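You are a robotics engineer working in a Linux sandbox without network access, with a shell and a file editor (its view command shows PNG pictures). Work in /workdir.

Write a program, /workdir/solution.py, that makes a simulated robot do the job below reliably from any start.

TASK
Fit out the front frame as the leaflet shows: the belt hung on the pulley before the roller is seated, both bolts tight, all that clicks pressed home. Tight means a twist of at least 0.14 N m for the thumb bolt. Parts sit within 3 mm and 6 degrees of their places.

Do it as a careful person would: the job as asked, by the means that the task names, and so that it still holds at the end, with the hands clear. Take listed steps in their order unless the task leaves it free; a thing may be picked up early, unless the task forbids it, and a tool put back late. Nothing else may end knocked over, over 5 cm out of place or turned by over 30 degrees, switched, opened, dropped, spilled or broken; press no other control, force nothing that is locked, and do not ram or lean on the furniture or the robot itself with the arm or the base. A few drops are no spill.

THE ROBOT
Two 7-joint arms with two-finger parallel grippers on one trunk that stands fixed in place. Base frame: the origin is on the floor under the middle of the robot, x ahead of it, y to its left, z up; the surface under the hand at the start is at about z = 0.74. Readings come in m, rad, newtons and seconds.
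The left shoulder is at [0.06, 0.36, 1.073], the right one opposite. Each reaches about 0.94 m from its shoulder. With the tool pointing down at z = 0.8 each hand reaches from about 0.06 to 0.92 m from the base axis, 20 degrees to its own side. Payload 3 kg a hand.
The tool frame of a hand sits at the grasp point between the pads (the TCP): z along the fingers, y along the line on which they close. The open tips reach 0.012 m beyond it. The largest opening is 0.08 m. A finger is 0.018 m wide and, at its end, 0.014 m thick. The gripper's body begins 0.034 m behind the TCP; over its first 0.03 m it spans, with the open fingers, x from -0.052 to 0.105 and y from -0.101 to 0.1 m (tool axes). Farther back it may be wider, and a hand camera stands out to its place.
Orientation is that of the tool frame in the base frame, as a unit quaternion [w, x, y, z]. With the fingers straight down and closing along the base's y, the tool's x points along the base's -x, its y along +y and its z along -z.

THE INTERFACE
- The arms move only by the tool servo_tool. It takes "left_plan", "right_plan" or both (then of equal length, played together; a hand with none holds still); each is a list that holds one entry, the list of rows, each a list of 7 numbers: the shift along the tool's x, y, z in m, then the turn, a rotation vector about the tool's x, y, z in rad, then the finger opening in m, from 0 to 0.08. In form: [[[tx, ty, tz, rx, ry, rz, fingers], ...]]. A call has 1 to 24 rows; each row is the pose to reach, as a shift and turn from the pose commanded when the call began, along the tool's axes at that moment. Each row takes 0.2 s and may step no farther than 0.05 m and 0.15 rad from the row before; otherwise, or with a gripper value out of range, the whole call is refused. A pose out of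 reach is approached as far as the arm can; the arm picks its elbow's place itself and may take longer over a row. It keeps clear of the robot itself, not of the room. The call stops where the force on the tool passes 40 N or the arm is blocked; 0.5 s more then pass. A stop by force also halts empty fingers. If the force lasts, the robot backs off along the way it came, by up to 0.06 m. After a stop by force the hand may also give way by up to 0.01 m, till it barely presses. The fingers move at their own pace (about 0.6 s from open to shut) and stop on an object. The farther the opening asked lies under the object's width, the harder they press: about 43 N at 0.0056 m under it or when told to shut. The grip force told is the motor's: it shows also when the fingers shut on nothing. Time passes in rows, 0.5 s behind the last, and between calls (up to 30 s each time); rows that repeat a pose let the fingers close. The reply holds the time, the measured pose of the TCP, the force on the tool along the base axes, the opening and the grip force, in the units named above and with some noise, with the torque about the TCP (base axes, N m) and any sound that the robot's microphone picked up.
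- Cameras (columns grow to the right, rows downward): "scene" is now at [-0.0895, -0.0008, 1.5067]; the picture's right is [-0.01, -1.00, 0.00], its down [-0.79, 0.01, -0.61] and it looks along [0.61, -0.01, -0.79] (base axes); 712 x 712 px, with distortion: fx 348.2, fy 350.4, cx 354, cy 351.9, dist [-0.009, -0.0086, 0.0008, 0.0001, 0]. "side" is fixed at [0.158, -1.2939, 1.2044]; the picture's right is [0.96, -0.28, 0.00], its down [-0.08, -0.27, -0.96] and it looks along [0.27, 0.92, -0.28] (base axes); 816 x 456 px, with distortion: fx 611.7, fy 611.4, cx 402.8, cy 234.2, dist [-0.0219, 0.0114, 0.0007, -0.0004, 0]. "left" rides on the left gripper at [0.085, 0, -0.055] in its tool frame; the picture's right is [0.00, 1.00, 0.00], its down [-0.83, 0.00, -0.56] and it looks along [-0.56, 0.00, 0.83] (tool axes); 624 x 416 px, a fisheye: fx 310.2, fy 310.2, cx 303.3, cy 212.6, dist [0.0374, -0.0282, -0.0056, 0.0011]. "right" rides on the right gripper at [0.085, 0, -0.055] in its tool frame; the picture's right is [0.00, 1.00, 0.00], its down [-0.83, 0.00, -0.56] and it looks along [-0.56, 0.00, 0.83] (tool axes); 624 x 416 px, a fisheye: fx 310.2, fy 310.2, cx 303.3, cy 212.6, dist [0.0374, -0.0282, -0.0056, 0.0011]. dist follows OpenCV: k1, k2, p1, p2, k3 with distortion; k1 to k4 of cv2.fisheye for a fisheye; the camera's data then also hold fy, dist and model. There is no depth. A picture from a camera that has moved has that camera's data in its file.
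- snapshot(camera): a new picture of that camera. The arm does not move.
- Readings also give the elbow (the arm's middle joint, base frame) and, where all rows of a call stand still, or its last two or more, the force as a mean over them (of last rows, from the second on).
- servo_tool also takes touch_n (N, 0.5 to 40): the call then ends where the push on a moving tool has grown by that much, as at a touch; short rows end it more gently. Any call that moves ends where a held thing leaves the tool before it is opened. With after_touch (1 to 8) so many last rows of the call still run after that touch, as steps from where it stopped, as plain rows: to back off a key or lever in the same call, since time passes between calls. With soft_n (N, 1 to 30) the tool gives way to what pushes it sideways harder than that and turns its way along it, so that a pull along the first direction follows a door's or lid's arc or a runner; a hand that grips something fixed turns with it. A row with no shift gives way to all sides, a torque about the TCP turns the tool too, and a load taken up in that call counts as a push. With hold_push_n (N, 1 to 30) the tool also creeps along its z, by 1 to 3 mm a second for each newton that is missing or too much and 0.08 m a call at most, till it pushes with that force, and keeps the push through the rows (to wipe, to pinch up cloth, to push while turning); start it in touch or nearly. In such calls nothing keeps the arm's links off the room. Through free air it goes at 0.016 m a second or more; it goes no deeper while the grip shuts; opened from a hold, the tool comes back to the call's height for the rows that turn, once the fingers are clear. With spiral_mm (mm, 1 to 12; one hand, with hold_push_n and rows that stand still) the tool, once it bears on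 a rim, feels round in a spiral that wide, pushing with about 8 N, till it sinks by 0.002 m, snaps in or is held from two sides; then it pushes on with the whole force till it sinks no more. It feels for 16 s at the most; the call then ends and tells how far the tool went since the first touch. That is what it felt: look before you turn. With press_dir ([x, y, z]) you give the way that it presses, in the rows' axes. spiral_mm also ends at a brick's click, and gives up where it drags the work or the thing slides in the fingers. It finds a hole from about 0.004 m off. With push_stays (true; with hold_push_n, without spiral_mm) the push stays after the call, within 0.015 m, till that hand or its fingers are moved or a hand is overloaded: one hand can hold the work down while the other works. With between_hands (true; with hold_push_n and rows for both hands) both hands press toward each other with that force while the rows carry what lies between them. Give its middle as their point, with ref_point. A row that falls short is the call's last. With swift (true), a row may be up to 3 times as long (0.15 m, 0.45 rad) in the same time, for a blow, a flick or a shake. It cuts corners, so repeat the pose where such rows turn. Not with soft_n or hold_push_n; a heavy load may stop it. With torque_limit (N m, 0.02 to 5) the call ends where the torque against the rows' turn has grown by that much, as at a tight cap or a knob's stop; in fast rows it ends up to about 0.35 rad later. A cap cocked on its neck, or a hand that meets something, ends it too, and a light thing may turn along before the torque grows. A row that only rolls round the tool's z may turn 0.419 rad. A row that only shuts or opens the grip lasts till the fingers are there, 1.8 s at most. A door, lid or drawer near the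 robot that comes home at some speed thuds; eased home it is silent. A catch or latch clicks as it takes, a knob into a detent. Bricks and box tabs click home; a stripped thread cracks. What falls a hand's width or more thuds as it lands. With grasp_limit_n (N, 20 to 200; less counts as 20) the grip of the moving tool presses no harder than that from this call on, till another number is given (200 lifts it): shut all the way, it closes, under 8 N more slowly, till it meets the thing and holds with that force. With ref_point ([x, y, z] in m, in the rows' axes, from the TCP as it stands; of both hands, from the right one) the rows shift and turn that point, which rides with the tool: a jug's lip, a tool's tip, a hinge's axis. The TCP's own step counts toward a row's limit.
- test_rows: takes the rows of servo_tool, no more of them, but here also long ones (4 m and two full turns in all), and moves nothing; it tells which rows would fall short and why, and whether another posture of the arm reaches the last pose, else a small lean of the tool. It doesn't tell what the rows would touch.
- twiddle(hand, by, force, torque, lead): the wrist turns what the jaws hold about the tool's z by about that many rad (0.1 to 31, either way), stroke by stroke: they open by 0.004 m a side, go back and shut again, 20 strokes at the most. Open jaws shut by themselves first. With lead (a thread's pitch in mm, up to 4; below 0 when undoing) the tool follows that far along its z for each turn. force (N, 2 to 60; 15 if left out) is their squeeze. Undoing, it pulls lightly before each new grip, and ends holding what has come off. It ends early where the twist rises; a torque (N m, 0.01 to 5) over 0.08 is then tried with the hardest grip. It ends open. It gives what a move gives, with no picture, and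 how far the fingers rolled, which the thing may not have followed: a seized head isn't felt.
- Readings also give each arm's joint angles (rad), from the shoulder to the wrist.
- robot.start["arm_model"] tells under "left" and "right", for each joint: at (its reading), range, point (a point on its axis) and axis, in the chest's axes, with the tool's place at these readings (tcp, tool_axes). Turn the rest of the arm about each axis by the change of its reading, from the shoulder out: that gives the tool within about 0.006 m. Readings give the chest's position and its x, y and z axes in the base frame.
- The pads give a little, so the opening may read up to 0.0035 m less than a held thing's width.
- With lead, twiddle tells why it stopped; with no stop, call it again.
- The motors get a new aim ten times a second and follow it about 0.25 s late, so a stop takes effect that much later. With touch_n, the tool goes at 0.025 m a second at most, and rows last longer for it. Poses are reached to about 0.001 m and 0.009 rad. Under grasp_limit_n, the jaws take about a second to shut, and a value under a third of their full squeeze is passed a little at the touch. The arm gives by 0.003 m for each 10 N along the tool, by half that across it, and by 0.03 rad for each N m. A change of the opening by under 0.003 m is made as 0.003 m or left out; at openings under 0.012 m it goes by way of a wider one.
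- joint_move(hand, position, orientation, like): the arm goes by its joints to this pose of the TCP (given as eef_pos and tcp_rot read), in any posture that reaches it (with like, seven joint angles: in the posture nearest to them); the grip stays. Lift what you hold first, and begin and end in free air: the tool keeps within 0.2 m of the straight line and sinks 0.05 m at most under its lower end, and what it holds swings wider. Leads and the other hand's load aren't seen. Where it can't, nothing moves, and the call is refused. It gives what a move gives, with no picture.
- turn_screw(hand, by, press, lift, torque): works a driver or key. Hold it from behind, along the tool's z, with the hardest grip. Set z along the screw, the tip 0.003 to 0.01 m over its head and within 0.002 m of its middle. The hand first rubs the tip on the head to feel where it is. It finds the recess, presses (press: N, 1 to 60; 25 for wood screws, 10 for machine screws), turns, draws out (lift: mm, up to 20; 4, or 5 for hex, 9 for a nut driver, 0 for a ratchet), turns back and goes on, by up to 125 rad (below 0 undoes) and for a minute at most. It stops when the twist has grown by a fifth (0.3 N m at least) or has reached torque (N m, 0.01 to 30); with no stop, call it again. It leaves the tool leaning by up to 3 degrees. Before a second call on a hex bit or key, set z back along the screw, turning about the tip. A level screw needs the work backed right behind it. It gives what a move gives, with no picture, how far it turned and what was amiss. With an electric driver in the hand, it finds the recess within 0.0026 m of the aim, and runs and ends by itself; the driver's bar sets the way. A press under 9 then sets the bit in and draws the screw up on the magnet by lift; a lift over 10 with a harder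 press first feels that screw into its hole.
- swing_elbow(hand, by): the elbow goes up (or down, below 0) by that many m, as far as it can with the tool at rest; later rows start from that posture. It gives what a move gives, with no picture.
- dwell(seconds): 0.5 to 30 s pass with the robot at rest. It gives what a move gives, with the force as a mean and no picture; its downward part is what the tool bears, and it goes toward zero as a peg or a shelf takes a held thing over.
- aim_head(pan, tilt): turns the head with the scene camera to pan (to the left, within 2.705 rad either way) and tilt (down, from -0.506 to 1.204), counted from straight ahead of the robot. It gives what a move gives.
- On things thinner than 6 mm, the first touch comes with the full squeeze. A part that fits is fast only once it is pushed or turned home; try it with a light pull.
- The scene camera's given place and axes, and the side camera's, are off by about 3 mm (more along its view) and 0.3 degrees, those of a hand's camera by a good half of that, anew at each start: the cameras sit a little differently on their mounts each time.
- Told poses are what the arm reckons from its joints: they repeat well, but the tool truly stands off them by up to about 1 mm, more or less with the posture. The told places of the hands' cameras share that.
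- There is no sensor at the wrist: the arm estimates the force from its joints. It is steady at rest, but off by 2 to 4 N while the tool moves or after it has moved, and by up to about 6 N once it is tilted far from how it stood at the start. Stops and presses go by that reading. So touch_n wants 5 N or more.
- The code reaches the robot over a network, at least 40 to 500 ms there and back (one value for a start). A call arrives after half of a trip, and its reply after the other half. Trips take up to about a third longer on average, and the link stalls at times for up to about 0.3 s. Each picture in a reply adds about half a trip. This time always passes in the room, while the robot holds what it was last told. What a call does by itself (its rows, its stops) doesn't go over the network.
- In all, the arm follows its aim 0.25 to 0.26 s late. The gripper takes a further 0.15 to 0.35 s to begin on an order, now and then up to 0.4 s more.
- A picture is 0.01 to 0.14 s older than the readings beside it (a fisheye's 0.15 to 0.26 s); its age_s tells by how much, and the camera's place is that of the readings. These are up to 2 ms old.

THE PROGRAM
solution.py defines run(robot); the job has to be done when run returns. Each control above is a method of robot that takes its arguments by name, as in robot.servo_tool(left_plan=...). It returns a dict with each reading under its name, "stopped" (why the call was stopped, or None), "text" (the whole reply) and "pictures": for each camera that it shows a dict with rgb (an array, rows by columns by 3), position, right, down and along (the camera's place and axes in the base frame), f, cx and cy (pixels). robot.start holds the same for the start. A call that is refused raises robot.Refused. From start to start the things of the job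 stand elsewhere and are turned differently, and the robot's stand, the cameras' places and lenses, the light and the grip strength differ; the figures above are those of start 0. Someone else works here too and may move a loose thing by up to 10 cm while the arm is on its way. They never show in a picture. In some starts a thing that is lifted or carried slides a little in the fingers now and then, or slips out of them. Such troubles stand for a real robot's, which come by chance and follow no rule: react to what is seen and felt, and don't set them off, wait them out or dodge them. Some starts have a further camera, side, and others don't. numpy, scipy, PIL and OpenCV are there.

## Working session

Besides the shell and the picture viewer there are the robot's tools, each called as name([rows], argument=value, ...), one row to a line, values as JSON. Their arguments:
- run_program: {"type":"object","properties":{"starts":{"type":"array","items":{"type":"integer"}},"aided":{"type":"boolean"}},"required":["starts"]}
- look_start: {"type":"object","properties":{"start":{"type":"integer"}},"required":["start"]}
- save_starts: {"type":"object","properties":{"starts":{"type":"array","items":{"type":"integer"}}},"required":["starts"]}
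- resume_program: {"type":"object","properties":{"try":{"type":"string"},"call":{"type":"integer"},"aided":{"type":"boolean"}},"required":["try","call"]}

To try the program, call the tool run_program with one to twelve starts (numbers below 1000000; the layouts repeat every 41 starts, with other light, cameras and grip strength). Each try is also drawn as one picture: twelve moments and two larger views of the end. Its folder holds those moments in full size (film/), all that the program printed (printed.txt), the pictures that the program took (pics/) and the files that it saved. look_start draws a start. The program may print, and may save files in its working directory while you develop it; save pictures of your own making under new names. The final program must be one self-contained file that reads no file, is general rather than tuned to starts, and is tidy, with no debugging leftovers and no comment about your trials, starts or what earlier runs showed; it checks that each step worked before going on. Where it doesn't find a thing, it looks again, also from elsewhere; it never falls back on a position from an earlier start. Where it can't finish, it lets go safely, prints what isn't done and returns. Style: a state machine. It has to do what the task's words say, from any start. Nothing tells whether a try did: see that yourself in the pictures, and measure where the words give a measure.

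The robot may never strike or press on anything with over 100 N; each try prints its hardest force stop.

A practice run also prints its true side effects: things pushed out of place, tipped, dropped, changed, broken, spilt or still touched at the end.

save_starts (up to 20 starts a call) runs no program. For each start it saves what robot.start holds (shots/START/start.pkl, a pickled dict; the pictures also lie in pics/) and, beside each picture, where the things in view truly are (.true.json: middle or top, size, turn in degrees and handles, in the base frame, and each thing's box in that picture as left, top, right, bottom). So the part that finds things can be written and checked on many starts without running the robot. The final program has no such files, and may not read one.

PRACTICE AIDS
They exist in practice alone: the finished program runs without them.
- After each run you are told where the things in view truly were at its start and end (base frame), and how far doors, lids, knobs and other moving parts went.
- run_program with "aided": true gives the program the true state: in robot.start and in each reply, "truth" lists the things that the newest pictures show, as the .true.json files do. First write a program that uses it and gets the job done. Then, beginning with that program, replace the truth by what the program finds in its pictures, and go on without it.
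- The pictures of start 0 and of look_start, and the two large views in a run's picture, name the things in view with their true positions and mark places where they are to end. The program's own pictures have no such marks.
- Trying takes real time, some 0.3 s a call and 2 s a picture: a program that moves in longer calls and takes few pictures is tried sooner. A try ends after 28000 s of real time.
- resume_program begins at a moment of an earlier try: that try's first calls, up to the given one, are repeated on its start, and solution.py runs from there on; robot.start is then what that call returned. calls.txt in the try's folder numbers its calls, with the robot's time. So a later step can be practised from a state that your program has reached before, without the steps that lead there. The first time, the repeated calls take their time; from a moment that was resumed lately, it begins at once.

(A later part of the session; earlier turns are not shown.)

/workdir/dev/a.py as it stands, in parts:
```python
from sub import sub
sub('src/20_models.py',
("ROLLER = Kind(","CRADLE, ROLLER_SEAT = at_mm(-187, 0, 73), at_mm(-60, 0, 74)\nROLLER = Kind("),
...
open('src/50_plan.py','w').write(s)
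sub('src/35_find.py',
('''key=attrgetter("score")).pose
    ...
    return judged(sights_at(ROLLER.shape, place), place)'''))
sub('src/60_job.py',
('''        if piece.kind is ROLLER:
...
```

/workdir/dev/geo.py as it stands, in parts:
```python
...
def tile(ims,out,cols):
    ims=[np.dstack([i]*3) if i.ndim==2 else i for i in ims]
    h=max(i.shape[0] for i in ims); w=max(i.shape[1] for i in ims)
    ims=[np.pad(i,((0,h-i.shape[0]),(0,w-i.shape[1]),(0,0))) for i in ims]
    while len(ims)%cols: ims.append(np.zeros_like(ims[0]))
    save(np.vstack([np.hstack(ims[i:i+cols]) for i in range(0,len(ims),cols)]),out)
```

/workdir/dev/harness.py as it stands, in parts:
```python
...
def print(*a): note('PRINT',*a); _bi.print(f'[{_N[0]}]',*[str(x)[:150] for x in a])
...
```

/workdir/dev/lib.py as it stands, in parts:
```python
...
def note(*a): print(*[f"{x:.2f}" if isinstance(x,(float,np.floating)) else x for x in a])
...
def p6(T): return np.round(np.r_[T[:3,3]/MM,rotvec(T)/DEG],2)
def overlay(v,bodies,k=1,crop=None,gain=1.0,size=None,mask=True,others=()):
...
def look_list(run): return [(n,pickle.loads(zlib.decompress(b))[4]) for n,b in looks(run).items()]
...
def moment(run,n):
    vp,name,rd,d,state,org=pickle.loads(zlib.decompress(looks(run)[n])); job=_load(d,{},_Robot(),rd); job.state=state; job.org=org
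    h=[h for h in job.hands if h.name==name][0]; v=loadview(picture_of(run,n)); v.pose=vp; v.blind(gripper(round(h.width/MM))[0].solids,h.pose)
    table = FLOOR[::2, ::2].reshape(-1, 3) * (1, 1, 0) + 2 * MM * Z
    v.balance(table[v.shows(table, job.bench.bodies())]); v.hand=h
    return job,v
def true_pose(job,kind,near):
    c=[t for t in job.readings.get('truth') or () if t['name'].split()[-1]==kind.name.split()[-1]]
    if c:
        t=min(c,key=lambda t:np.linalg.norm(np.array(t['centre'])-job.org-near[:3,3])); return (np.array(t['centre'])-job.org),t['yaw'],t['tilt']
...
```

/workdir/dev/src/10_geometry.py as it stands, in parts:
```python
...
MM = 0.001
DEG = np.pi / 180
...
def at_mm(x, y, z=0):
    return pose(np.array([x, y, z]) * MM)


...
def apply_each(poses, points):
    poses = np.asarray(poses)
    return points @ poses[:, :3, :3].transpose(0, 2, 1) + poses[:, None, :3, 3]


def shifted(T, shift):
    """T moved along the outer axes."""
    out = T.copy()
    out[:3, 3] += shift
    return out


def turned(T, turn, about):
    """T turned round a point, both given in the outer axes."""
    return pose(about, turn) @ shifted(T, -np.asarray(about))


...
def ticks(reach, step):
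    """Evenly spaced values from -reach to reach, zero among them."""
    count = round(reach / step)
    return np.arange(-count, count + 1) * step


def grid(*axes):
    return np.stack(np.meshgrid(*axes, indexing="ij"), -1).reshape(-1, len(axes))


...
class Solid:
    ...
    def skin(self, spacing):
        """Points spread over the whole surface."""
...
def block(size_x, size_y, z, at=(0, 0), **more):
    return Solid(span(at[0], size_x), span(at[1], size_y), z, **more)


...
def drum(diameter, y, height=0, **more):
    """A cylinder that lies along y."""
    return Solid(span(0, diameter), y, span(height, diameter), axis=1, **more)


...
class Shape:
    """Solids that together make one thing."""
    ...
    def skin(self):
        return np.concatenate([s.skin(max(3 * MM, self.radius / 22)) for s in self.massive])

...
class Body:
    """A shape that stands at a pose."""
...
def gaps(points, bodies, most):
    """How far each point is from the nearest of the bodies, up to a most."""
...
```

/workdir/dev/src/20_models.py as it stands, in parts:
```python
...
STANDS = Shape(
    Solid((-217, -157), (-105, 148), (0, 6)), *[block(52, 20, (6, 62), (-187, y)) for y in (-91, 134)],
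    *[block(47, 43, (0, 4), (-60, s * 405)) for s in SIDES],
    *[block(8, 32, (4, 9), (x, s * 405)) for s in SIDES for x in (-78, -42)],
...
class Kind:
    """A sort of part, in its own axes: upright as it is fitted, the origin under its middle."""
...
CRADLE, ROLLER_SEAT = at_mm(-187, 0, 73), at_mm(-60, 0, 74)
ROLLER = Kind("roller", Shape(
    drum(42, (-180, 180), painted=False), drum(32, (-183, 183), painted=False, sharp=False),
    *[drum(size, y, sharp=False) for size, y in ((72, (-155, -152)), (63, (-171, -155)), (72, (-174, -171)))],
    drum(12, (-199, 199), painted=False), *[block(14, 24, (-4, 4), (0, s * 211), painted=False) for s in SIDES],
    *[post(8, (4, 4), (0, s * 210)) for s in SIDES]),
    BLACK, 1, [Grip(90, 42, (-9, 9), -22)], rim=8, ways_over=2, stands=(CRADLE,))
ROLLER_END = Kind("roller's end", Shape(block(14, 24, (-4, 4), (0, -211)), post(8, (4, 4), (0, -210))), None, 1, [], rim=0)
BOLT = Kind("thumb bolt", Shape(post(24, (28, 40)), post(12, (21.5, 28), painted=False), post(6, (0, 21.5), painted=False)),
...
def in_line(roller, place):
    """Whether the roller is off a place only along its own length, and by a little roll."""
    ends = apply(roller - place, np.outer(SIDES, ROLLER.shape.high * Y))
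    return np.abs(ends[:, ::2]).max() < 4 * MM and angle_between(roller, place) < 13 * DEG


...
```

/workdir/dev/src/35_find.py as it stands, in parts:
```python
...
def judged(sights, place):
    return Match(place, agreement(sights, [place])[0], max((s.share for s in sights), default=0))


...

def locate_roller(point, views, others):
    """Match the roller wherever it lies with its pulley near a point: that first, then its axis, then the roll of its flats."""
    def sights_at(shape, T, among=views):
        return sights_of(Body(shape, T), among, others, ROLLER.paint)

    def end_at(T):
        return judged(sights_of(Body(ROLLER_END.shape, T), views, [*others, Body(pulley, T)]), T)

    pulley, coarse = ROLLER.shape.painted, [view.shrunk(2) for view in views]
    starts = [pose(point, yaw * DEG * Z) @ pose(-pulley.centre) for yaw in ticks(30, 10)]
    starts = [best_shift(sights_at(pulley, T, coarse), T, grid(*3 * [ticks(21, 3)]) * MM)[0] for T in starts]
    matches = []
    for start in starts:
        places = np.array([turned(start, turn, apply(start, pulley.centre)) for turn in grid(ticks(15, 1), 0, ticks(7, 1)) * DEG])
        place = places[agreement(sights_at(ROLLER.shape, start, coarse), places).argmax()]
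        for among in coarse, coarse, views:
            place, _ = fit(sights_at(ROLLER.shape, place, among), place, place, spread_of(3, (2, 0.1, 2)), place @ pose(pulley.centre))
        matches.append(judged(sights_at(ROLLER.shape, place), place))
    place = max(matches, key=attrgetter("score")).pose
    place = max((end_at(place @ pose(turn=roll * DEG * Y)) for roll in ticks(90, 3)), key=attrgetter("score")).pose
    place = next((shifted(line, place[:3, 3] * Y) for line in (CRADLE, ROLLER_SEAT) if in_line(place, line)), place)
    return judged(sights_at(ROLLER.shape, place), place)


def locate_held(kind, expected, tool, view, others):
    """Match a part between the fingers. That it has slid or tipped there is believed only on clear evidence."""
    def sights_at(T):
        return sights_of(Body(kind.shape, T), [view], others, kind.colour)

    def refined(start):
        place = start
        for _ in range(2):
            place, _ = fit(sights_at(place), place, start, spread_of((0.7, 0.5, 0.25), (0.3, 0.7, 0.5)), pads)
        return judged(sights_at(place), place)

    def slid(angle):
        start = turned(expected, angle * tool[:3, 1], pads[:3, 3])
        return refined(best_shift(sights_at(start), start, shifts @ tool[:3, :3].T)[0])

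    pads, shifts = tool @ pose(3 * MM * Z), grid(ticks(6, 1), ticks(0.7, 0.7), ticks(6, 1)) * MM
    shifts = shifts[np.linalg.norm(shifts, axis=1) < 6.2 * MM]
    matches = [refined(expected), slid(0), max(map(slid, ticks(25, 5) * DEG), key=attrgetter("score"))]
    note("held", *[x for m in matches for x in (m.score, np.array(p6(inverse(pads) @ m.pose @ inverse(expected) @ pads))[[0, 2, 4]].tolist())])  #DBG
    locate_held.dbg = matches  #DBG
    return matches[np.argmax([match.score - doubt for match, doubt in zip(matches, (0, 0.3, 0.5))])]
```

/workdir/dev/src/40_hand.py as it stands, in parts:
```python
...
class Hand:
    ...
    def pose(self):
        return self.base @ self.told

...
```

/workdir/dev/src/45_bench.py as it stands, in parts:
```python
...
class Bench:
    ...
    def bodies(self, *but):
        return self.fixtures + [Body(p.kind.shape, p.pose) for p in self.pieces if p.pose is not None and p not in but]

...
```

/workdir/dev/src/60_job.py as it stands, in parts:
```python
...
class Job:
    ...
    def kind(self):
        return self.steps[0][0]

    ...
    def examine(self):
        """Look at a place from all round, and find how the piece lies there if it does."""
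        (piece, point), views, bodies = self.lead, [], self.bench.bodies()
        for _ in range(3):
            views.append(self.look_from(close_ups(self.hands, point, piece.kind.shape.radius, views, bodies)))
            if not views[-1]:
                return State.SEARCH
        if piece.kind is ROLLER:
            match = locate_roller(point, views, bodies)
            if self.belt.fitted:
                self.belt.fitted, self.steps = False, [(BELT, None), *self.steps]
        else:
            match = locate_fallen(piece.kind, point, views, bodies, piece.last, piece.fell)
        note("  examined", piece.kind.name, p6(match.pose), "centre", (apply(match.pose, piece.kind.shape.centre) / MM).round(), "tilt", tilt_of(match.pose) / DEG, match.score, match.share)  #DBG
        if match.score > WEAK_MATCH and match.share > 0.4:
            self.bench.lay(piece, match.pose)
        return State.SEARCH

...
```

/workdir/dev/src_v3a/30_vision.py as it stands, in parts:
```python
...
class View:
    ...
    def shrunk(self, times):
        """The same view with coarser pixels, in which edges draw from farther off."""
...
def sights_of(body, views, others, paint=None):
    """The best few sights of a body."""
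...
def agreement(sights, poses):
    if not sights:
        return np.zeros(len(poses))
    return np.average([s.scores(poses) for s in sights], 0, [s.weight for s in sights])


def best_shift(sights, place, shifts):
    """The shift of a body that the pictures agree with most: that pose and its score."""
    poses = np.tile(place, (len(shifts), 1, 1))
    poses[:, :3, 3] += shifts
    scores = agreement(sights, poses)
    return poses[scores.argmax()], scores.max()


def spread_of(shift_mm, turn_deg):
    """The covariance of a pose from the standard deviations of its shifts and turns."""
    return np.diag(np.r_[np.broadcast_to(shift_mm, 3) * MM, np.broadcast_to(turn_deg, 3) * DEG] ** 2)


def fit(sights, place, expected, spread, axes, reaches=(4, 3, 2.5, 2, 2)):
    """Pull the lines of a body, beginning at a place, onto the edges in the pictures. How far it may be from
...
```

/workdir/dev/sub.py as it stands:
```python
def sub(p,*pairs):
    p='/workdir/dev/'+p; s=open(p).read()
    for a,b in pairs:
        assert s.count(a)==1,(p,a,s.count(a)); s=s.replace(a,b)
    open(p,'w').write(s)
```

```bash
cd /workdir/dev; cat harness.py lib.py dropr.py drop.py build.py; cat br.sh rl.sh
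```

```text
# ---- development harness (never part of the final file)
import time as _time, pickle as _pickle, base64 as _b64, zlib as _zlib, traceback as _tb, builtins as _bi
_LOG=None; _N=[0]; _JOB=[None]; RESUME=globals().get('RESUME'); SKIP=globals().get('SKIP',()); STOP=globals().get('STOP')
def p6(T): return np.round(np.r_[T[:3,3]/MM,rotvec(T)/DEG],1).tolist()
def note(*a):
    if _LOG: _LOG.write(' '.join(f'{x:.2f}' if isinstance(x,(float,np.floating)) else str(x) for x in a)+'\n'); _LOG.flush()
def print(*a): note('PRINT',*a); _bi.print(f'[{_N[0]}]',*[str(x)[:150] for x in a])
_KNOWN=('clock','left_','right_','chest','head pan','left joints','right joints','stops so far','truth')
class _Robot:
    def __init__(s,r): s.r=r; s.start=r.start; s.Refused=r.Refused
    def __getattr__(s,n):
        def f(**k):
            try: r=getattr(s.r,n)(**k)
            except s.r.Refused as e: note('   REFUSED',n,e); raise
            _N[0]+=1; job=_JOB[0]
            side='left' if 'left_plan' in k else 'right' if 'right_plan' in k else k.get('hand',k.get('camera'))
            h=[h for h in job.hands if h.name==side]; line=f'   #{_N[0]} {n} {side} '+' '.join(f'{a}={len(v[0]) if "plan" in a else v}' for a,v in k.items() if a not in('camera','hand','press_dir')).replace(f'{side}_plan=','rows=')
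            if h and side+'_eef_pos' in r and n!='test_rows':
                line+=f' t={r["clock"]:.0f} p={np.round(apply(h[0].base,r[side+"_eef_pos"])/MM,1).tolist()} F={np.round(r[side+"_wrist_force"]).astype(int).tolist()} w={r[side+"_width"]/MM:.1f} g={r[side+"_finger_force"]:.0f}'
            extra=[l for l in r['text'].split('\n') if l and not l.startswith(_KNOWN)] if n!='snapshot' else []
            extra=' | '.join(extra).replace('the force on the tool changed by as much as was asked','TOUCH').replace("; the commanded pose now lies on the row's line, as far along as the tool got",'')
            note(line,extra[:400])
            if n=='snapshot' and r.get('truth') and job.steps and _CUR[0] not in('SEARCH','ORIENT'):
                for t in r['truth']:
                    if t['name'].split()[-1] in (job.kind.name.split()[-1],)+(('belt','roller') if job.kind in (BELT,ROLLER) else ()):
                        note('      TRUE',t['name'],np.round((np.array(t['centre'])-_ORG[0])/MM,1).tolist(),'yaw',t['yaw'],'tilt',t['tilt'],t['foot_top_z'])
            return r
        return f
_ORG=[np.array([.5,-.015,.74])]
_CONST={id(v):k for k,v in list(globals().items()) if isinstance(v,(Kind,Shape,Paint))}
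_CLS={c.__name__:c for c in list(globals().values()) if isinstance(c,type) and c.__module__==Job.__module__ and not issubclass(c,Enum)}
def _dump(o,memo):
    if id(o) in _CONST: return ('const',_CONST[id(o)])
    if isinstance(o,_Robot): return ('robot',)
    if isinstance(o,State): return ('state',o.name)
    if o is _JOB[0].readings: return ('readings',)
    if type(o).__name__ in _CLS:
        if id(o) in memo: return ('ref',id(o))
        memo.add(id(o)); d=dict(vars(o))
        if isinstance(o,View): d={k:v for k,v in d.items() if k not in('rgb','shades','painted','grain')}
        return ('obj',id(o),type(o).__name__,{k:_dump(v,memo) for k,v in d.items()})
    if isinstance(o,(list,tuple)): return ('seq',isinstance(o,tuple),[_dump(v,memo) for v in o])
    return ('raw',o)
def _load(d,memo,robot,rd):
    t=d[0]
    if t=='const': return globals()[d[1]]
    if t=='robot': return robot
    if t=='state': return State[d[1]]
    if t=='readings': return rd
    if t=='ref': return memo[d[1]]
    if t=='seq': return (tuple if d[1] else list)(_load(v,memo,robot,rd) for v in d[2])
    if t=='obj':
        o=memo[d[1]]=Job(robot) if d[2]=='Job' else Bench() if d[2]=='Bench' else object.__new__(_CLS[d[2]])
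        for k,v in d[3].items():
            if k not in('boxes','top','foot'): o.__dict__[k]=_load(v,memo,robot,rd)
        if d[2]=='Bench': o.belt,o.roller=([p for p in o.pieces if p.kind is k][0] for k in (BELT,ROLLER))
        if d[2]=='Job':
            o.belt,o.roller=o.bench.belt,o.bench.roller; ks=[k for k,_ in o.steps]
            if ROLLER in ks and ks[ks.index(ROLLER)+1] is not BELT: o.steps.insert(ks.index(ROLLER)+1,(BELT,None))
        return o
    return d[1]
_STATES={}; _LOOKS={}; _look0=Bench.look
def _look(self,hand,held=()):
    v=_look0(self,hand,held); job=_JOB[0]
    _LOOKS[_N[0]]=_zlib.compress(_pickle.dumps((v.pose,hand.name,{k:x for k,x in job.readings.items() if k not in('pictures','text')},_dump(job,set()),_CUR[0],_ORG[0])))
    d=p6(v.dbg[1])
    if max(map(abs,d[:3]))>2 or v.frame_score<.5: note('  registered',d,'score',v.frame_score,'points',v.dbg[3])
    return v
Bench.look=_look; _CUR=[None]
class _Stop(BaseException): pass
class _Skip(BaseException): pass
def _save(): _pickle.dump(_LOOKS,open('looks.pkl','wb')); _pickle.dump(_STATES,open('states.pkl','wb'))
def mark(job,state):
    if _N[0]>globals().get('CAP',1100): raise _Stop
    if state is State.CHOOSE: _save()
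    if state is State.FINISH and len(job.steps)>1 and job.hands and globals().get('GO_ON'): raise _Skip
    if state is State.CHOOSE:
        while job.steps and job.steps[0][0].name.split()[-1] in SKIP: job.steps=job.steps[1:]
        if not job.steps or job.steps[0][0].name.split()[-1]==STOP: raise _Stop
    tf=job.transfer; _CUR[0]=state.name
    note(f'== {state.name} {job.kind.name if job.steps else ""} after #{_N[0]} try {job.attempts} cpu {_time.process_time():.0f} wall {_time.time()-_T0[0]:.0f}',
         *(('|',tf.hand.name,'cost',float(tf.cost),'piece',p6(tf.piece.pose),'hold',p6(tf.hold@DOWN),'open',tf.pick.opening/MM,'way',len(tf.pick.way),'aside' if tf.aside else '') if state is State.APPROACH else ()))
    _STATES.setdefault(_N[0],_zlib.compress(_pickle.dumps((state.name,_dump(job,set()),_ORG[0]))))
_T0=[0]
def run(robot):
    global _LOG
    _LOG=open('log.txt','w'); _T0[0]=_time.time(); robot=_Robot(robot); state=State.ORIENT
    if RESUME:
        n,blob=min(RESUME,key=lambda e:abs(e[0]-robot.start['clock']))[1:]
        name,d,_ORG[0]=_pickle.loads(_zlib.decompress(_b64.b64decode(blob))); _N[0]=n; state=State[name]
        job=_load(d,{},robot,dict(robot.start))
    else:
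        job=Job(robot)
        for t in robot.start.get('truth') or ():
            if 'roller' in t['name']: _ORG[0]=np.array([t['centre'][0]+.187,t['centre'][1],.74])
    _JOB[0]=job
    if 'MOST_LOOKS' in globals(): Hunt.MOST_LOOKS=MOST_LOOKS
    try:
        if 'experiment' in globals(): experiment(job,state)
        else:
            while True:
                try: job.run(state); break
                except _Skip:
                    print('SKIPPED',job.kind.name); h=job.hand
                    if job.holding: h.set_fingers(h.width+8*MM); job.holding=False
                    job.hunt=None
                    for p in job.bench.missing:
                        if p.kind is job.kind: p.fitted=True
                    job.steps,job.attempts,state=job.steps[1:],0,State.CHOOSE
    except _Stop: print('stopped as set')
    except Exception: note(_tb.format_exc()); _bi.print(_tb.format_exc()[-700:])
    _save(); _bi.print('calls',_N[0],'clock',job.readings['clock'],'wall',round(_time.time()-_T0[0]),'cpu',round(_time.process_time()))
import glob,json,time,pickle,geo,sys
from geo import save,tile
for _f in sorted(glob.glob('/workdir/dev/src/*.py')): exec(compile(open(_f).read(),_f,'exec'))
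np.set_printoptions(precision=2,suppress=True,linewidth=170)
def loadview(f):
    v=View(geo.load(f)); v.name=f; return v
def note(*a): print(*[f"{x:.2f}" if isinstance(x,(float,np.floating)) else x for x in a])
def mark(*a): pass
def p6(T): return np.round(np.r_[T[:3,3]/MM,rotvec(T)/DEG],2)
def overlay(v,bodies,k=1,crop=None,gain=1.0,size=None,mask=True,others=()):
    im=v.rgb*gain
    if mask: im=im*(0.6+0.4*v.usable[...,None])+(1-v.usable[...,None])*np.array([40,0,40])
    im=cv2.resize((255*np.clip(im/255,0,1)**0.8).astype(np.uint8),None,fx=k,fy=k,interpolation=cv2.INTER_CUBIC)
    for b in bodies:
        sp=2**round(np.log2(v.pixel_size(b.centre if crop is None else np.array(crop))*6/k/MM))*MM
        P=apply(b.pose,b.shape.outline(apply(b.back,v.eye),sp)[0]); P=P[~hidden(v.eye,P,[o for o in bodies if o is not b],0.0001)]
        for u in v.project(P):
            cv2.circle(im,tuple(np.round(((u+.5)*k-.5)*16).astype(int).tolist()),9,(255,255,0),-1,cv2.LINE_AA,4)
    if crop is not None:
        u=np.clip((v.project(np.array(crop))*k).astype(int),0,np.array(im.shape[1::-1])); w,h=size or (400,400)
        im=np.pad(im,((h,h),(w,w),(0,0)))[u[1]+h//2:u[1]+h//2+h,u[0]+w//2:u[0]+w//2+w]
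    return im[::-1,::-1].copy() if v.fisheye else im.copy()
def shot_truth(s):
    T={}
    for f in glob.glob(f'/workdir/shots/{s%41}/pics/*.true.json'):
        j=json.load(open(f)); j=j if isinstance(j,list) else j['things']
        for t in j: T[(t['name'],round(t['centre'][1],3))]=t
    T=list(T.values()); r=[t for t in T if 'roller' in t['name']][0]['centre']
    return np.array([r[0]+.187,r[1],.74]),T
def survey_views(run):
    lf,out=pickle.load(open(f'/workdir/runs/{run}/survey.pkl','rb'))
    bench=Bench(); bench.fixtures+=[Body(ROLLER.shape,ROLLER.stands[0]),Body(LEAFLET_STAND,lf)]
    views=[]
    for f,(n,vp,hp) in zip(geo.pics(run,'[lr]*')[2:],out):
        v=loadview(f); v.pose=vp; v.blind(gripper(80)[0].solids,hp)
        table = FLOOR[::2, ::2].reshape(-1, 3) * (1, 1, 0) + 2 * MM * Z
        v.balance(table[v.shows(table, bench.bodies())]); views.append(v)
    sv=loadview(geo.pics(run,'scene')[-1]); Camera(find_frame(sv),spread_of((3,3,5),.3)).register(sv,bench.bodies()[1:])
    oth=bench.bodies()[:-1]; t=time.time()
    a=nudge(LEAFLET,find_leaflet(sv),[sv],oth,42*MM,12*DEG); t1=time.time(); b=nudge(LEAFLET,a,views[:4]+[sv],oth,15*MM,3*DEG)
    print('leaflet',p6(a),p6(b),t1-t,time.time()-t1); bench.fixtures[-1]=Body(LEAFLET_STAND,b)
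    return bench,views
def truth_err(s,kind,T):
    o,tr=shot_truth(s); c=[t for t in tr if kind.name.split()[-1] == t['name'].split()[-1]]
    if not c: return None
    t=min(c,key=lambda t:np.linalg.norm((np.array(t['centre'])-o-T[:3,3])[:2]))
    return np.round(np.r_[(T[:3,3]-np.array(t['centre'])+o)[:2]/MM, 0 if kind.ways_round==0 else (rotvec(T)[2]/DEG-t['yaw']-90+90)%180-90],1)
LENS=pose([.085,0,-.055])@pose(turn=-np.arcsin(.559)*Y)@pose(turn=np.pi/2*Z)
def old_survey(run):
    import os
    fn=f'/tmp/old_{run}.pkl'; bench=Bench(); bench.fixtures+=[Body(ROLLER.shape,ROLLER.stands[0])]
    known=pickle.load(open(fn,'rb')) if os.path.exists(fn) else {}
    views=[]
    for h in ('left','right'):
        cam=Camera(pose([.5,-.015,.74]),spread_of((3,3,1),(.08,.08,.3)),spread_of((1.5,1.5,3),.2))
        for f in geo.pics(run,h)[1:]:
            v=loadview(f); v.blind(gripper(80)[0].solids,v.told@inverse(LENS@cam.mount))
            if f in known: v.pose=known[f]
            else: cam.register(v,bench.bodies()[1:]); known[f]=v.pose
            table = FLOOR[::2, ::2].reshape(-1, 3) * (1, 1, 0) + 2 * MM * Z
            v.balance(table[v.shows(table, bench.bodies())]); views.append(v)
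    pickle.dump(known,open(fn,'wb'))
    return bench,views
def crops(body,views,others,n=6,size=300,lines=True,gain=1.2):
    vs=sorted([v for v in views if v.shows(apply(body.pose,body.shape.skin[::9]),others).mean()>.7],key=lambda v:v.pixel_size(body.centre))[:n]
    return [overlay(v,[body] if lines else [],min(8,size*v.pixel_size(body.centre)/body.shape.radius/2.5),body.centre,gain,(size,size)) for v in vs]
def topmap(bodies,c,half=.13,res=.001,extra=()):
    st=ticks(half,res)[::-1]; P=grid(st,st,0)+np.r_[c[:2],0]; eye=np.r_[c[:2],20.]
    d=np.min([b.hit(eye,unit(P-eye)) for b in bodies],0); h=(20-d*np.abs(unit(P-eye)[:,2])).reshape(len(st),-1)
    im=cv2.applyColorMap(np.clip(h/.1*255+30,0,255).astype(np.uint8),cv2.COLORMAP_VIRIDIS)[...,::-1].copy()
    for pts,col in extra:
        for p in pts: cv2.circle(im,(round((c[1]+half-p[1])/res),round((c[0]+half-p[0])/res)),0,col,-1)
    return im

import zlib,os,functools
_h=open('/workdir/dev/harness.py').read()
exec(_h[_h.index('_CONST='):_h.index('_STATES=')])
class _Robot: start={}; Refused=KeyError
def rundir(run): return sorted(glob.glob(f'/workdir/runs/{run}*'),key=len)[0]
def picture_of(run,n):
    d=rundir(run); snaps=[int(l.split()[0][1:]) for l in open(d+'/log.txt') if l.startswith('   #') and 'snapshot' in l]
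    fs=sorted([f for f in glob.glob(d+'/pics/*.png') if not os.path.basename(f).startswith('000_')],key=lambda f:int(os.path.basename(f).split('_')[0]))
    return fs[snaps.index(n)-len(snaps)]
@functools.cache
def looks(run): return pickle.load(open(rundir(run)+'/looks.pkl','rb'))
def look_list(run): return [(n,pickle.loads(zlib.decompress(b))[4]) for n,b in looks(run).items()]
def job_at(run,n):
    st=pickle.load(open(rundir(run)+'/states.pkl','rb')); name,d,org=pickle.loads(zlib.decompress(st[max(k for k in st if k<=n)]))
    rd={}; job=_load(d,{},_Robot(),rd)
    for h in job.hands:
        x,y,z,w=Rotation.from_matrix(h.told_aim[:3,:3]).as_quat(); rd.update({h.name+'_eef_pos':h.told_aim[:3,3],h.name+'_tcp_rot':[w,x,y,z],h.name+'_width':h.opening})
    return job
def moment(run,n):
    vp,name,rd,d,state,org=pickle.loads(zlib.decompress(looks(run)[n])); job=_load(d,{},_Robot(),rd); job.state=state; job.org=org
    h=[h for h in job.hands if h.name==name][0]; v=loadview(picture_of(run,n)); v.pose=vp; v.blind(gripper(round(h.width/MM))[0].solids,h.pose)
    table = FLOOR[::2, ::2].reshape(-1, 3) * (1, 1, 0) + 2 * MM * Z
    v.balance(table[v.shows(table, job.bench.bodies())]); v.hand=h
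    return job,v
def true_pose(job,kind,near):
    c=[t for t in job.readings.get('truth') or () if t['name'].split()[-1]==kind.name.split()[-1]]
    if c:
        t=min(c,key=lambda t:np.linalg.norm(np.array(t['centre'])-job.org-near[:3,3])); return (np.array(t['centre'])-job.org),t['yaw'],t['tilt']
def raw_view(run,n,org=(.5,-.015,.74),w=80,bodies=()):
    v=loadview(picture_of(run,n)); B=Bench().bodies()+list(bodies); cam=Camera(pose(org),spread_of((1.5,1.5,3),.2)); cam.spread[:6,:6]=spread_of(1,.05)
    v.blind(gripper(w)[0].solids,v.told@inverse(LENS)); cam.register(v,B[1:])
    table = FLOOR[::2, ::2].reshape(-1, 3) * (1, 1, 0) + 2 * MM * Z
    v.balance(table[v.shows(table,B)]); return v
Bench.first=lambda s,kind: next(p for p in s.pieces if p.kind is kind)
_carry0=Job.carry; _DROPPED=set()
def _carry(job):
    h,piece=job.hand,job.piece
    if piece.kind is ROLLER and not _DROPPED:
        _DROPPED.add(1); h.back_out(); bodies=job.bench.bodies()
        rows=h.through(route(h,h.aim,job.transfer.put.way[-1],bodies,[job.transfer.load]),CARRY)
        w=h.width+.012
        h.call('servo_tool',**h.plan(rows+2*rows[-1:],[0 if k<DROPX else w for k in range(len(rows)+2)])); h.forget_aim(); h.opening=w
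        note('INJECTED DROP',[p6(T)[:3] for T in rows]); h.set_fingers(w)
        raise Hindered('dropped on purpose')
    return _carry0(job)
Job.carry=_carry
_ex0=Job.examine
def _ex(job):
    s=_ex0(job)
    if globals().get('ONLY_LOOK') and job.lead[0].kind is ROLLER and job.lead[0].pose is not None: raise _Stop
    return s
Job.examine=_ex
_carry0=Job.carry; _RNG=[None]; _DROPPED=set()
def _carry(job):
    if _RNG[0] is None: _RNG[0]=np.random.default_rng(int(job.readings['clock']*1000))
    rng=_RNG[0]; h,piece=job.hand,job.piece; kind=piece.kind
    if id(piece) not in _DROPPED and not job.transfer.aside and (kind.name.split()[-1] in DROP if isinstance(DROP,str) else kind is not ROLLER and rng.random()<DROP):
        _DROPPED.add(id(piece)); h.back_out(); bodies=job.bench.bodies()
        rows=h.through(route(h,h.aim,job.transfer.put.way[-1],bodies,[job.transfer.load]),CARRY)
        h.follow(rows[:1+int(len(rows)*rng.random()**1.5)]); T=h.aim
        for k in range(20*(kind is not ROLLER)):
            U=T@pose(turn=np.r_[rng.uniform(-10,10),rng.uniform(-35,35),0]*DEG*(.5 if kind in(MODULE,WHEEL,BELT) else 1))
            while room([U],h.width+.012,bodies,[job.transfer.load])<8*MM or arm_room(h,U,bodies)<0: U=shifted(U,.01*Z)
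            if h.strain(U)<.9 and U[2,2]<-.6: h.move(U,pace=SLOW); break
        note('INJECTED DROP',kind.name,p6(job.held.pose)); h.set_fingers(h.width+.012)
        raise Hindered('dropped on purpose')
    _DROPPED.add(id(piece))
    return _carry0(job)
Job.carry=_carry
"""build.py final | [skip=a,b] [stop=kind] [resume=RUN:CALL,...] [extra.py]: concatenate src/*.py into solution.py"""
import glob,sys,pickle,base64
src=''.join(open(f).read() for f in sorted(glob.glob('/workdir/dev/src/*.py')))
args=sys.argv[1:]
if args==['final']: src=''.join(l for l in src.splitlines(True) if '#DBG' not in l)
else:
    src+='\n\n'; extra=''
    for a in args:
        if a.startswith('skip='): src+=f'SKIP={a[5:].split(",")}\n'
        elif a[0].isupper(): src+=a+'\n'
        elif a.startswith('stop='): src+=f'STOP={a[5:]!r}\n'
        elif a.startswith('resume='):
            out=[]
            for e in a[7:].split(','):
                run,n=e.split(':'); d=glob.glob(f'/workdir/runs/{run}*')[0]; n=int(n)
                clock=[float(l.split()[1]) for l in open(d+'/calls.txt') if l.split()[0]==str(n)][0]
                out.append((clock,n,base64.b64encode(pickle.load(open(d+'/states.pkl','rb'))[n]).decode()))
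            src+=f'RESUME={out!r}\n'
        else: extra+='\n\n'+open('/workdir/dev/'+a).read()
    src+=open('/workdir/dev/harness.py').read()+extra
compile(src,'solution.py','exec')
open('/workdir/solution.py','w').write(src); print(len(src.splitlines()),'lines')
#!/bin/bash
# br.sh RUN from to : one line per event
f=$(ls -d /workdir/runs/$1* | head -1)/log.txt
awk -v a=${2:-0} -v b=${3:-99999} '{if(match($0,/^   #[0-9]+/)) n=substr($0,5,RLENGTH-4)+0; if(n>=a&&n<=b) print n": "$0}' $f | grep -E ": (== APPROACH|  examined|INJECT|PRINT|  seen|held|  high|  top|  strokes|.*Error|.*REFUSED)" | sed -E 's/cpu [0-9]* wall [0-9]* //; s/after #[0-9]+ //; s/np.float64//g; s/, /,/g; s/\.0\b//g; s/-0\b([^.])/0\1/g; s/== APPROACH/>/; s/(examined [a-z ]+) \[[^]]*\] centre/\1/; s/piece (\[[^,]*,[^,]*,[^,]*),[^]]*\]/\1]/; s/  +/ /g' | awk '/^[0-9]+: (seen|held|high|top|strokes)/{sub(/^[0-9]+:/,""); printf "%s;",$0;next}{printf "\n%s",$0}' | cut -c1-${4:-260}; echo
#!/bin/bash
for r in "$@"; do for d in /workdir/runs/$r*; do awk '/TRUE ribbed/{tb=$0} /TRUE drive/{tr=$0} /examined belt/{print;print tb} /examined roller/{print;print tr} /PRINT|== APPROACH|Error|seen|belt off|  high|heard/{print}' $d/log.txt | sed -E 's/servo_tool //; s/, /,/g; s/ +/ /g; s/TRUE (drive|ribbed) [a-z]+/TRUE/; s/\[0\.[0-9]+,0\.[0-9]+\]//; s/examined belt \[[^]]*\] centre/ex belt/; s/\.0+\b//g; s/cpu [0-9]+ wall [0-9]+//; s/hardest.*N//; s/== APPROACH/\n>/' | cut -c1-170 | tr '\n' ';' | sed 's/;>/\n>/g'; echo; done; done
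```

```bash
cd /workdir/dev; cat > t33.py <<'E'
from lib import *
import lib; lib.note=lambda *a:0
run=sys.argv[1]
L=[n for n,s in look_list(run) if s=='EXAMINE']
print(look_list(run))
ms=[moment(run,n) for n in L[:3]]
job=ms[-1][0]; views=[v for _,v in ms]
print(job.lead[1]/MM, job.lead[0].kind.name, true_pose(job,ROLLER,CRADLE), p6(job.roller.last))
tile([overlay(v,[],1) for v in views],'/tmp/a.png',2)
E
OMP_NUM_THREADS=1 python t33.py 025; grep INJ /workdir/runs/025*/log.txt
```

```text
[(305, 'SEARCH'), (308, 'SEARCH'), (311, 'EXAMINE'), (315, 'EXAMINE'), (318, 'EXAMINE')]
[ -19.5 -172.5   60. ] roller (array([-0.13,  0.  ,  0.03]), -90.0, 21) [-59.9    0.26  94.12  -0.03  -0.11   0.07]
INJECTED DROP [[-179.0, -20.5, 100.7], [-162.7, -18.7, 100.2], [-137.8, -17.3, 99.4], [-112.3, -17.3, 98.6], [-86.3, -18.9, 97.8], [-68.8, -20.8, 97.3], [-60.0, -22.0, 97.0]]
```

View /tmp/a.png

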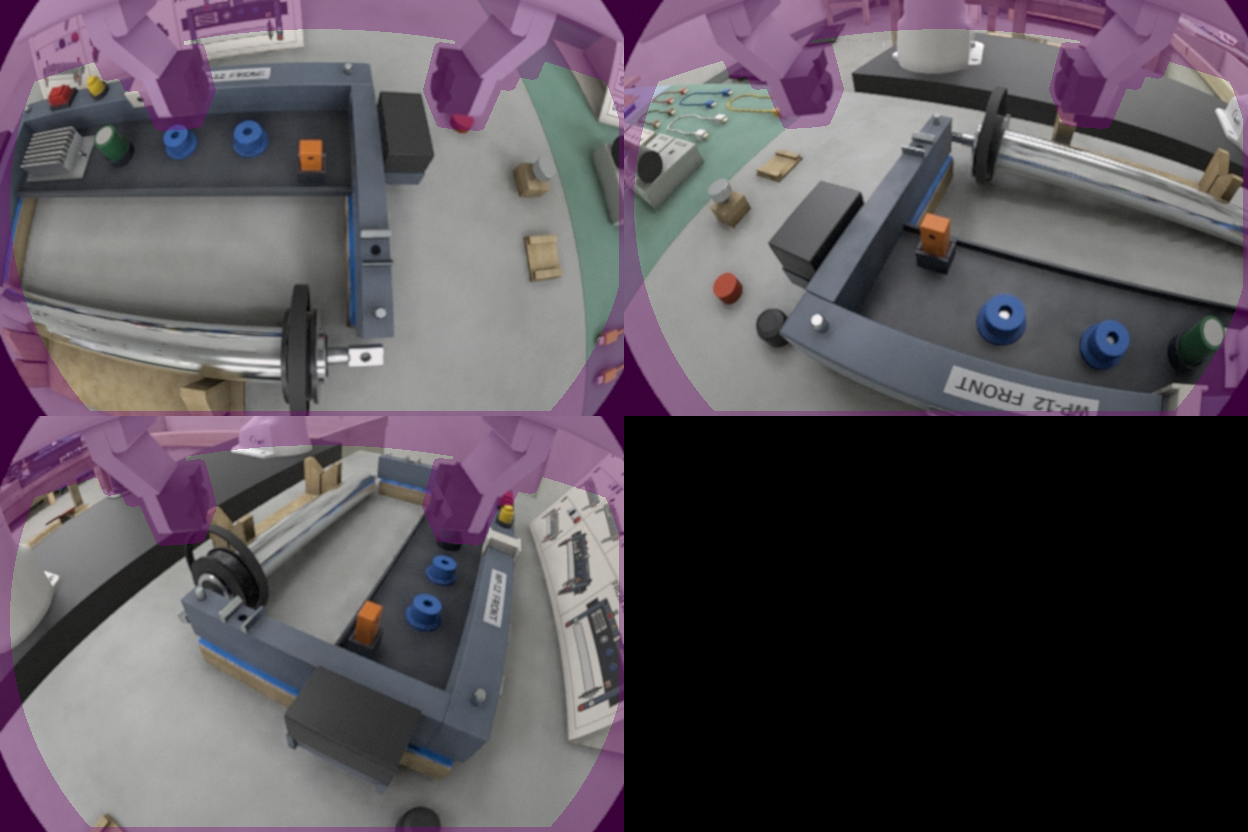

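```bash
cd /workdir/dev; python - <<'E'
import re
s=open('src/35_find.py').read()
a=s.index('def locate_roller('); b=s.index('def locate_held(')
s=s[:a]+'''def locate_roller(views, others):
    """Match the roller wherever it lies between its cradle and its seat: its pulley's end first, then its axis,
    then the roll of its flats."""
    def sights_at(shape, T, among=views):
        return sights_of(Body(shape, T), among, others, ROLLER.paint)

    def end_at(T):
        return judged(sights_of(Body(ROLLER_END.shape, T), views, [*others, Body(ROLLER.shape.painted, T)]), T)

    def aligned(start):
        pivot = start @ pose(PULLEY_END.centre)
        places = np.array([turned(start, turn, pivot[:3, 3]) for turn in grid(ticks(12, 1), 0, ticks(15, 1)) * DEG])
        place = places[agreement(sights_at(ROLLER.shape, start, coarse), places).argmax()]
        for among in coarse, coarse, views:
            place, _ = fit(sights_at(ROLLER.shape, place, among), place, place, spread_of(2, (2, 0.1, 2)), pivot)
        place = max((end_at(place @ pose(turn=roll * DEG * Y)) for roll in ticks(90, 6)), key=attrgetter("score")).pose
        place, _ = fit(sights_at(ROLLER.shape, place), place, place, spread_of(1, (0.5, 4, 0.5)), place @ pose(PULLEY_END.centre))
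        place = next((shifted(line, place[:3, 3] * Y) for line in (CRADLE, ROLLER_SEAT) if in_line(place, line)), place)
        note("   roller", p6(start), p6(place), judged(sights_at(ROLLER.shape, place), place).score, end_at(place).score)  #DBG
        return judged(sights_at(ROLLER.shape, place), place)

    coarse, shifts = [view.shrunk(2) for view in views], grid(ticks(18, 3), ticks(48, 3), ticks(20, 4)) * MM
    starts = [best_shift(sights_at(PULLEY_END, T, coarse), T, shifts) for T in
              (at_mm(x, 0, z) for x in range(-225, 0, 35) for z in (50, 90))]
    note([(p6(T)[:3].tolist(), round(float(s), 2)) for T, s in starts])  #DBG
    return max((aligned(T) for T, _ in sorted(starts, key=itemgetter(1))[-4:]), key=attrgetter("score"))


'''+s[b:]
open('src/35_find.py','w').write(s)
from sub import sub
sub('src/20_models.py',('''ROLLER_END = Kind(''','''PULLEY_END = Shape(drum(72, (-174, -152)), drum(42, (-152, -110), painted=False), drum(42, (-180, -174), painted=False),
                   drum(12, (-223, -180), painted=False))
ROLLER_END = Kind('''))
sub('src/60_job.py',('locate_roller(point, views, bodies)','locate_roller(views, bodies)'))
E
cat > t33.py <<'E'
from lib import *
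import lib
run=sys.argv[1]; k=int(sys.argv[2]) if len(sys.argv)>2 else 0
L=[n for n,s in look_list(run) if s=='EXAMINE']
ms=[moment(run,n) for n in L[3*k:3*k+3]]
job=ms[-1][0]; views=[v for _,v in ms]
tp=true_pose(job,ROLLER,CRADLE)
print(L[3*k],job.lead[1]/MM, job.lead[0].kind.name, tp and (tp[0]/MM,tp[1:]))
t=time.time(); m=locate_roller(views,job.bench.bodies()); print(p6(m.pose),m.score,m.share,time.time()-t)
tile([overlay(v,[Body(ROLLER.shape,m.pose)],1) for v in views],'/tmp/a.png',2)
E
OMP_NUM_THREADS=1 python t33.py 025
```

```text
311 [ -19.5 -172.5   60. ] roller (array([-133.,    4.,   29.]), (-90.0, 21))
[([-207.0, -6.0, 34.0], 0.56), ([-222.0, 48.0, 70.0], 0.58), ([-172.0, -3.0, 38.0], 0.62), ([-175.0, 48.0, 94.0], 0.48), ([-137.0, 3.0, 30.0], 0.99), ([-137.0, 3.0, 70.0], 0.82), ([-132.0, 3.0, 34.0], 1.04), ([-117.0, 3.0, 70.0], 0.78), ([-103.0, 6.0, 42.0], 0.77), ([-103.0, 3.0, 70.0], 0.68), ([-68.0, -6.0, 62.0], 0.34), ([-68.0, -36.0, 102.0], 0.35), ([3.0, -21.0, 70.0], 0.53), ([3.0, -18.0, 82.0], 0.46)]
   roller [-117.    3.   70.    0.    0.    0.] [-122.19    0.81   33.54   -8.93  -85.19   10.64] 0.98 0.47
   roller [-137.    3.   70.    0.    0.    0.] [-139.31    3.55   64.61   -2.19  -31.53    1.43] 0.91 0.18
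   roller [-137.    3.   30.    0.    0.    0.] [-150.45    2.65   14.37   -6.4     0.34    4.88] 1.02 1.73
   roller [-132.    3.   34.    0.    0.    0.] [-132.93    3.6    17.54   -5.76  -14.1     1.16] 1.14 1.70
[-132.93    3.6    17.54   -5.76  -14.1     1.16] 1.1404192870273315 0.8409090909090909 6.67496919631958
```

```bash
cd /workdir/dev; python - <<'E'
s=open('src/35_find.py').read()
a=s.index('def locate_roller('); b=s.index('def locate_held(')
s=s[:a]+'''def locate_roller(views, others):
    """Match the roller wherever it lies between its cradle and its seat: its pulley first, then the direction
    in which its far end rests on something, then the roll of its flats."""
    def sights_at(shape, T, among=views):
        return sights_of(Body(shape, T), among, others, ROLLER.paint)

    def end_at(T):
        return judged(sights_of(Body(ROLLER_END.shape, T), views, [*others, Body(ROLLER.shape.painted, T)]), T)

    def aligned(place):
        for among in coarse, views:
            pivot = place @ pose(PULLEY_END.centre)
            places = np.array([turned(place, turn, pivot[:3, 3]) for turn in grid(ticks(10, 0.5), 0, ticks(12, 1)) * DEG])
            unsupported = np.abs(gaps(apply_each(places, far_half), others, 10 * MM).min(1))
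            place = places[np.argmax(agreement(sights_at(ROLLER.shape, place, among), places) - 0.03 * unsupported / MM)]
            place = max((end_at(place @ pose(turn=roll * DEG * Y)) for roll in ticks(90, 6)), key=attrgetter("score")).pose
            place, _ = fit(sights_at(ROLLER.shape, place, among), place, place, spread_of(2, (0.1, 4, 1)), pivot)
        place = min((place @ roll for roll in ROLLER.rolls), key=tilt_of)
        place = next((shifted(line, place[:3, 3] * Y) for line in (CRADLE, ROLLER_SEAT) if in_line(place, line)), place)
        whole = judged(sights_at(ROLLER.shape, place), place)
        note("   roller", p6(place), whole.score, end_at(place).score)  #DBG
        return replace(whole, score=(2 * whole.score + end_at(place).score) / 3)

    far_half = ROLLER.shape.skin[ROLLER.shape.skin[:, 1] > 0]
    coarse, shifts = [view.shrunk(2) for view in views], grid(ticks(18, 3), ticks(48, 3), ticks(20, 4)) * MM
    starts = [best_shift(sights_at(PULLEY_END, T, coarse), T, shifts)
              for T in (at_mm(x, 0, z) for x in range(-225, 0, 35) for z in (54, 94))]
    return max((aligned(T) for T, _ in sorted(starts, key=itemgetter(1))[-3:]), key=attrgetter("score"))


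'''+s[b:]
open('src/35_find.py','w').write(s)
from sub import sub
sub('src/20_models.py',('''*[block(52, 20, (6, 62), (-187, y)) for y in (-91, 134)],
''','''*[block(52, 20, (6, 52), (-187, y)) for y in (-91, 134)],
    *[block(8, 20, (52, 62), (x, y)) for x in (-209, -165) for y in (-91, 134)],
'''))
E
OMP_NUM_THREADS=1 python t33.py 025
```

```text
311 [ -19.5 -172.5   60. ] roller (array([-133.,    4.,   29.]), (-90.0, 21))
   roller [-113.17    4.49   31.68   -5.     62.      0.71] 1.11 0.99
   roller [-129.47    4.29   31.31    0.47   41.76   -2.37] 1.23 0.73
   roller [-132.8     4.56   28.94   -2.36  -18.06    0.82] 1.31 1.75
[-132.8     4.56   28.94   -2.36  -18.06    0.82] 1.4552385976772442 0.7925925925925926 8.959782123565674
```

```bash
cd /workdir/dev; grep -n "^DROPX" /workdir/solution.py; python build.py GO_ON=1 stop=bolt resume=022_start14:298 DROPX=1 dropr.py
```

```text
2320:DROPX=2
2461 lines
```

resume_program(try="022_start14", call=298, aided=true)

```text
start 14: the program ran to its end; ended at 2090 s after 543 calls; force stops 7, the hardest at 52 N; side effects: none; picture: runs/026_start14/film.png
truly, at the start (base frame, m): drive roller middle [0.313, -0.015, 0.813], turned -90.0 degrees; ribbed belt middle [0.322, -0.387, 0.744], turned -97.0 degrees; frame wheel middle [0.44, 0.39, 0.769], turned -90.0 degrees; motor pad middle [0.649, 0.399, 0.749], turned -121.0 degrees; frame wheel middle [0.44, -0.42, 0.769], turned -90.0 degrees; motor pad middle [0.586, -0.438, 0.749], turned -82.0 degrees; finned power module middle [0.319, 0.368, 0.755], turned -90.0 degrees; capacitor middle [0.377, 0.412, 0.758], turned -76.0 degrees; cord grommet middle [0.363, 0.258, 0.751], turned -17.0 degrees; wheel hood middle [0.47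, 0.285, 0.754], turned -101.0 degrees; deck cushion middle [0.609, 0.273, 0.747], turned -123.0 degrees; corner bumper middle [0.537, 0.243, 0.75], turned -95.0 degrees; thumb bolt middle [0.525, 0.39, 0.763], turned -90.0 degrees; wheel hood middle [0.445, -0.314, 0.754], turned -83.0 degrees; deck cushion middle [0.6, -0.348, 0.747], turned -65.0 degrees; corner bumper middle [0.606, -0.28, 0.75], turned -122.0 degrees
truly, at the end (base frame, m): drive roller middle [0.44, -0.015, 0.814], turned -90.0 degrees; ribbed belt middle [0.44, -0.178, 0.8], turned 0.0 degrees; frame wheel middle [0.54, 0.225, 0.785], turned -90.0 degrees; motor pad middle [0.548, -0.125, 0.783], turned -122.0 degrees; motor pad middle [0.548, -0.056, 0.783], turned -82.0 degrees; finned power module middle [0.542, 0.116, 0.789], turned -90.0 degrees; capacitor middle [0.542, 0.015, 0.792], turned -166.0 degrees; cord grommet middle [0.6, -0.015, 0.809], turned -90.0 degrees; wheel hood middle [0.54, 0.226, 0.804], turned 89.0 degrees; deck cushion middle [0.609, 0.273, 0.747], turned -123.0 degrees; corner bumper middle [0.537, 0.243, 0.75], turned -95.0 degrees; thumb bolt middle [0.525, 0.39, 0.763], turned -90.0 degrees; wheel hood middle [0.54, -0.256, 0.804], turned -90.0 degrees; deck cushion middle [0.6, -0.348, 0.747], turned -65.0 degrees; corner bumper middle [0.606, -0.28, 0.75], turned -122.0 degrees; thumb bolt middle [0.525, -0.42, 0.763], turned -90.0 degrees
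[301] roller, carry: dropped on purpose
[343] belt, carry: stopped in row 14 (left hand): the force on the tool passed its limit at 45 N (the readings are from after the stop); the commanded pose 
[344] belt, carry: stopped in row 5 (left hand): the force on the tool passed its limit at 51 N (the readings are from after the stop); the commanded pose i
[345] belt, carry: stopped in row 4 (left hand): the force on the tool passed its limit at 50 N (the readings are from after the stop); the commanded pose i
[346] belt, carry: stopped in row 4 (left hand): the force on the tool passed its limit at 52 N (the readings are from after the stop); the commanded pose i
[347] belt, carry: stopped in row 4 (left hand): the force on the tool passed its limit at 50 N (the readings are from after the stop); the commanded pose i
[348] belt, carry: stopped in row 4 (left hand): the force on the tool passed its limit at 50 N (the readings are from after the stop); the commanded pose i
[349] belt, carry: stopped in row 4 (left hand): the force on the tool passed its limit at 50 N (the readings are from after the stop); the commanded pose i
[540] SKIPPED belt
[841] stopped as set
calls 841 clock 2089.8 wall 1214 cpu 338
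```

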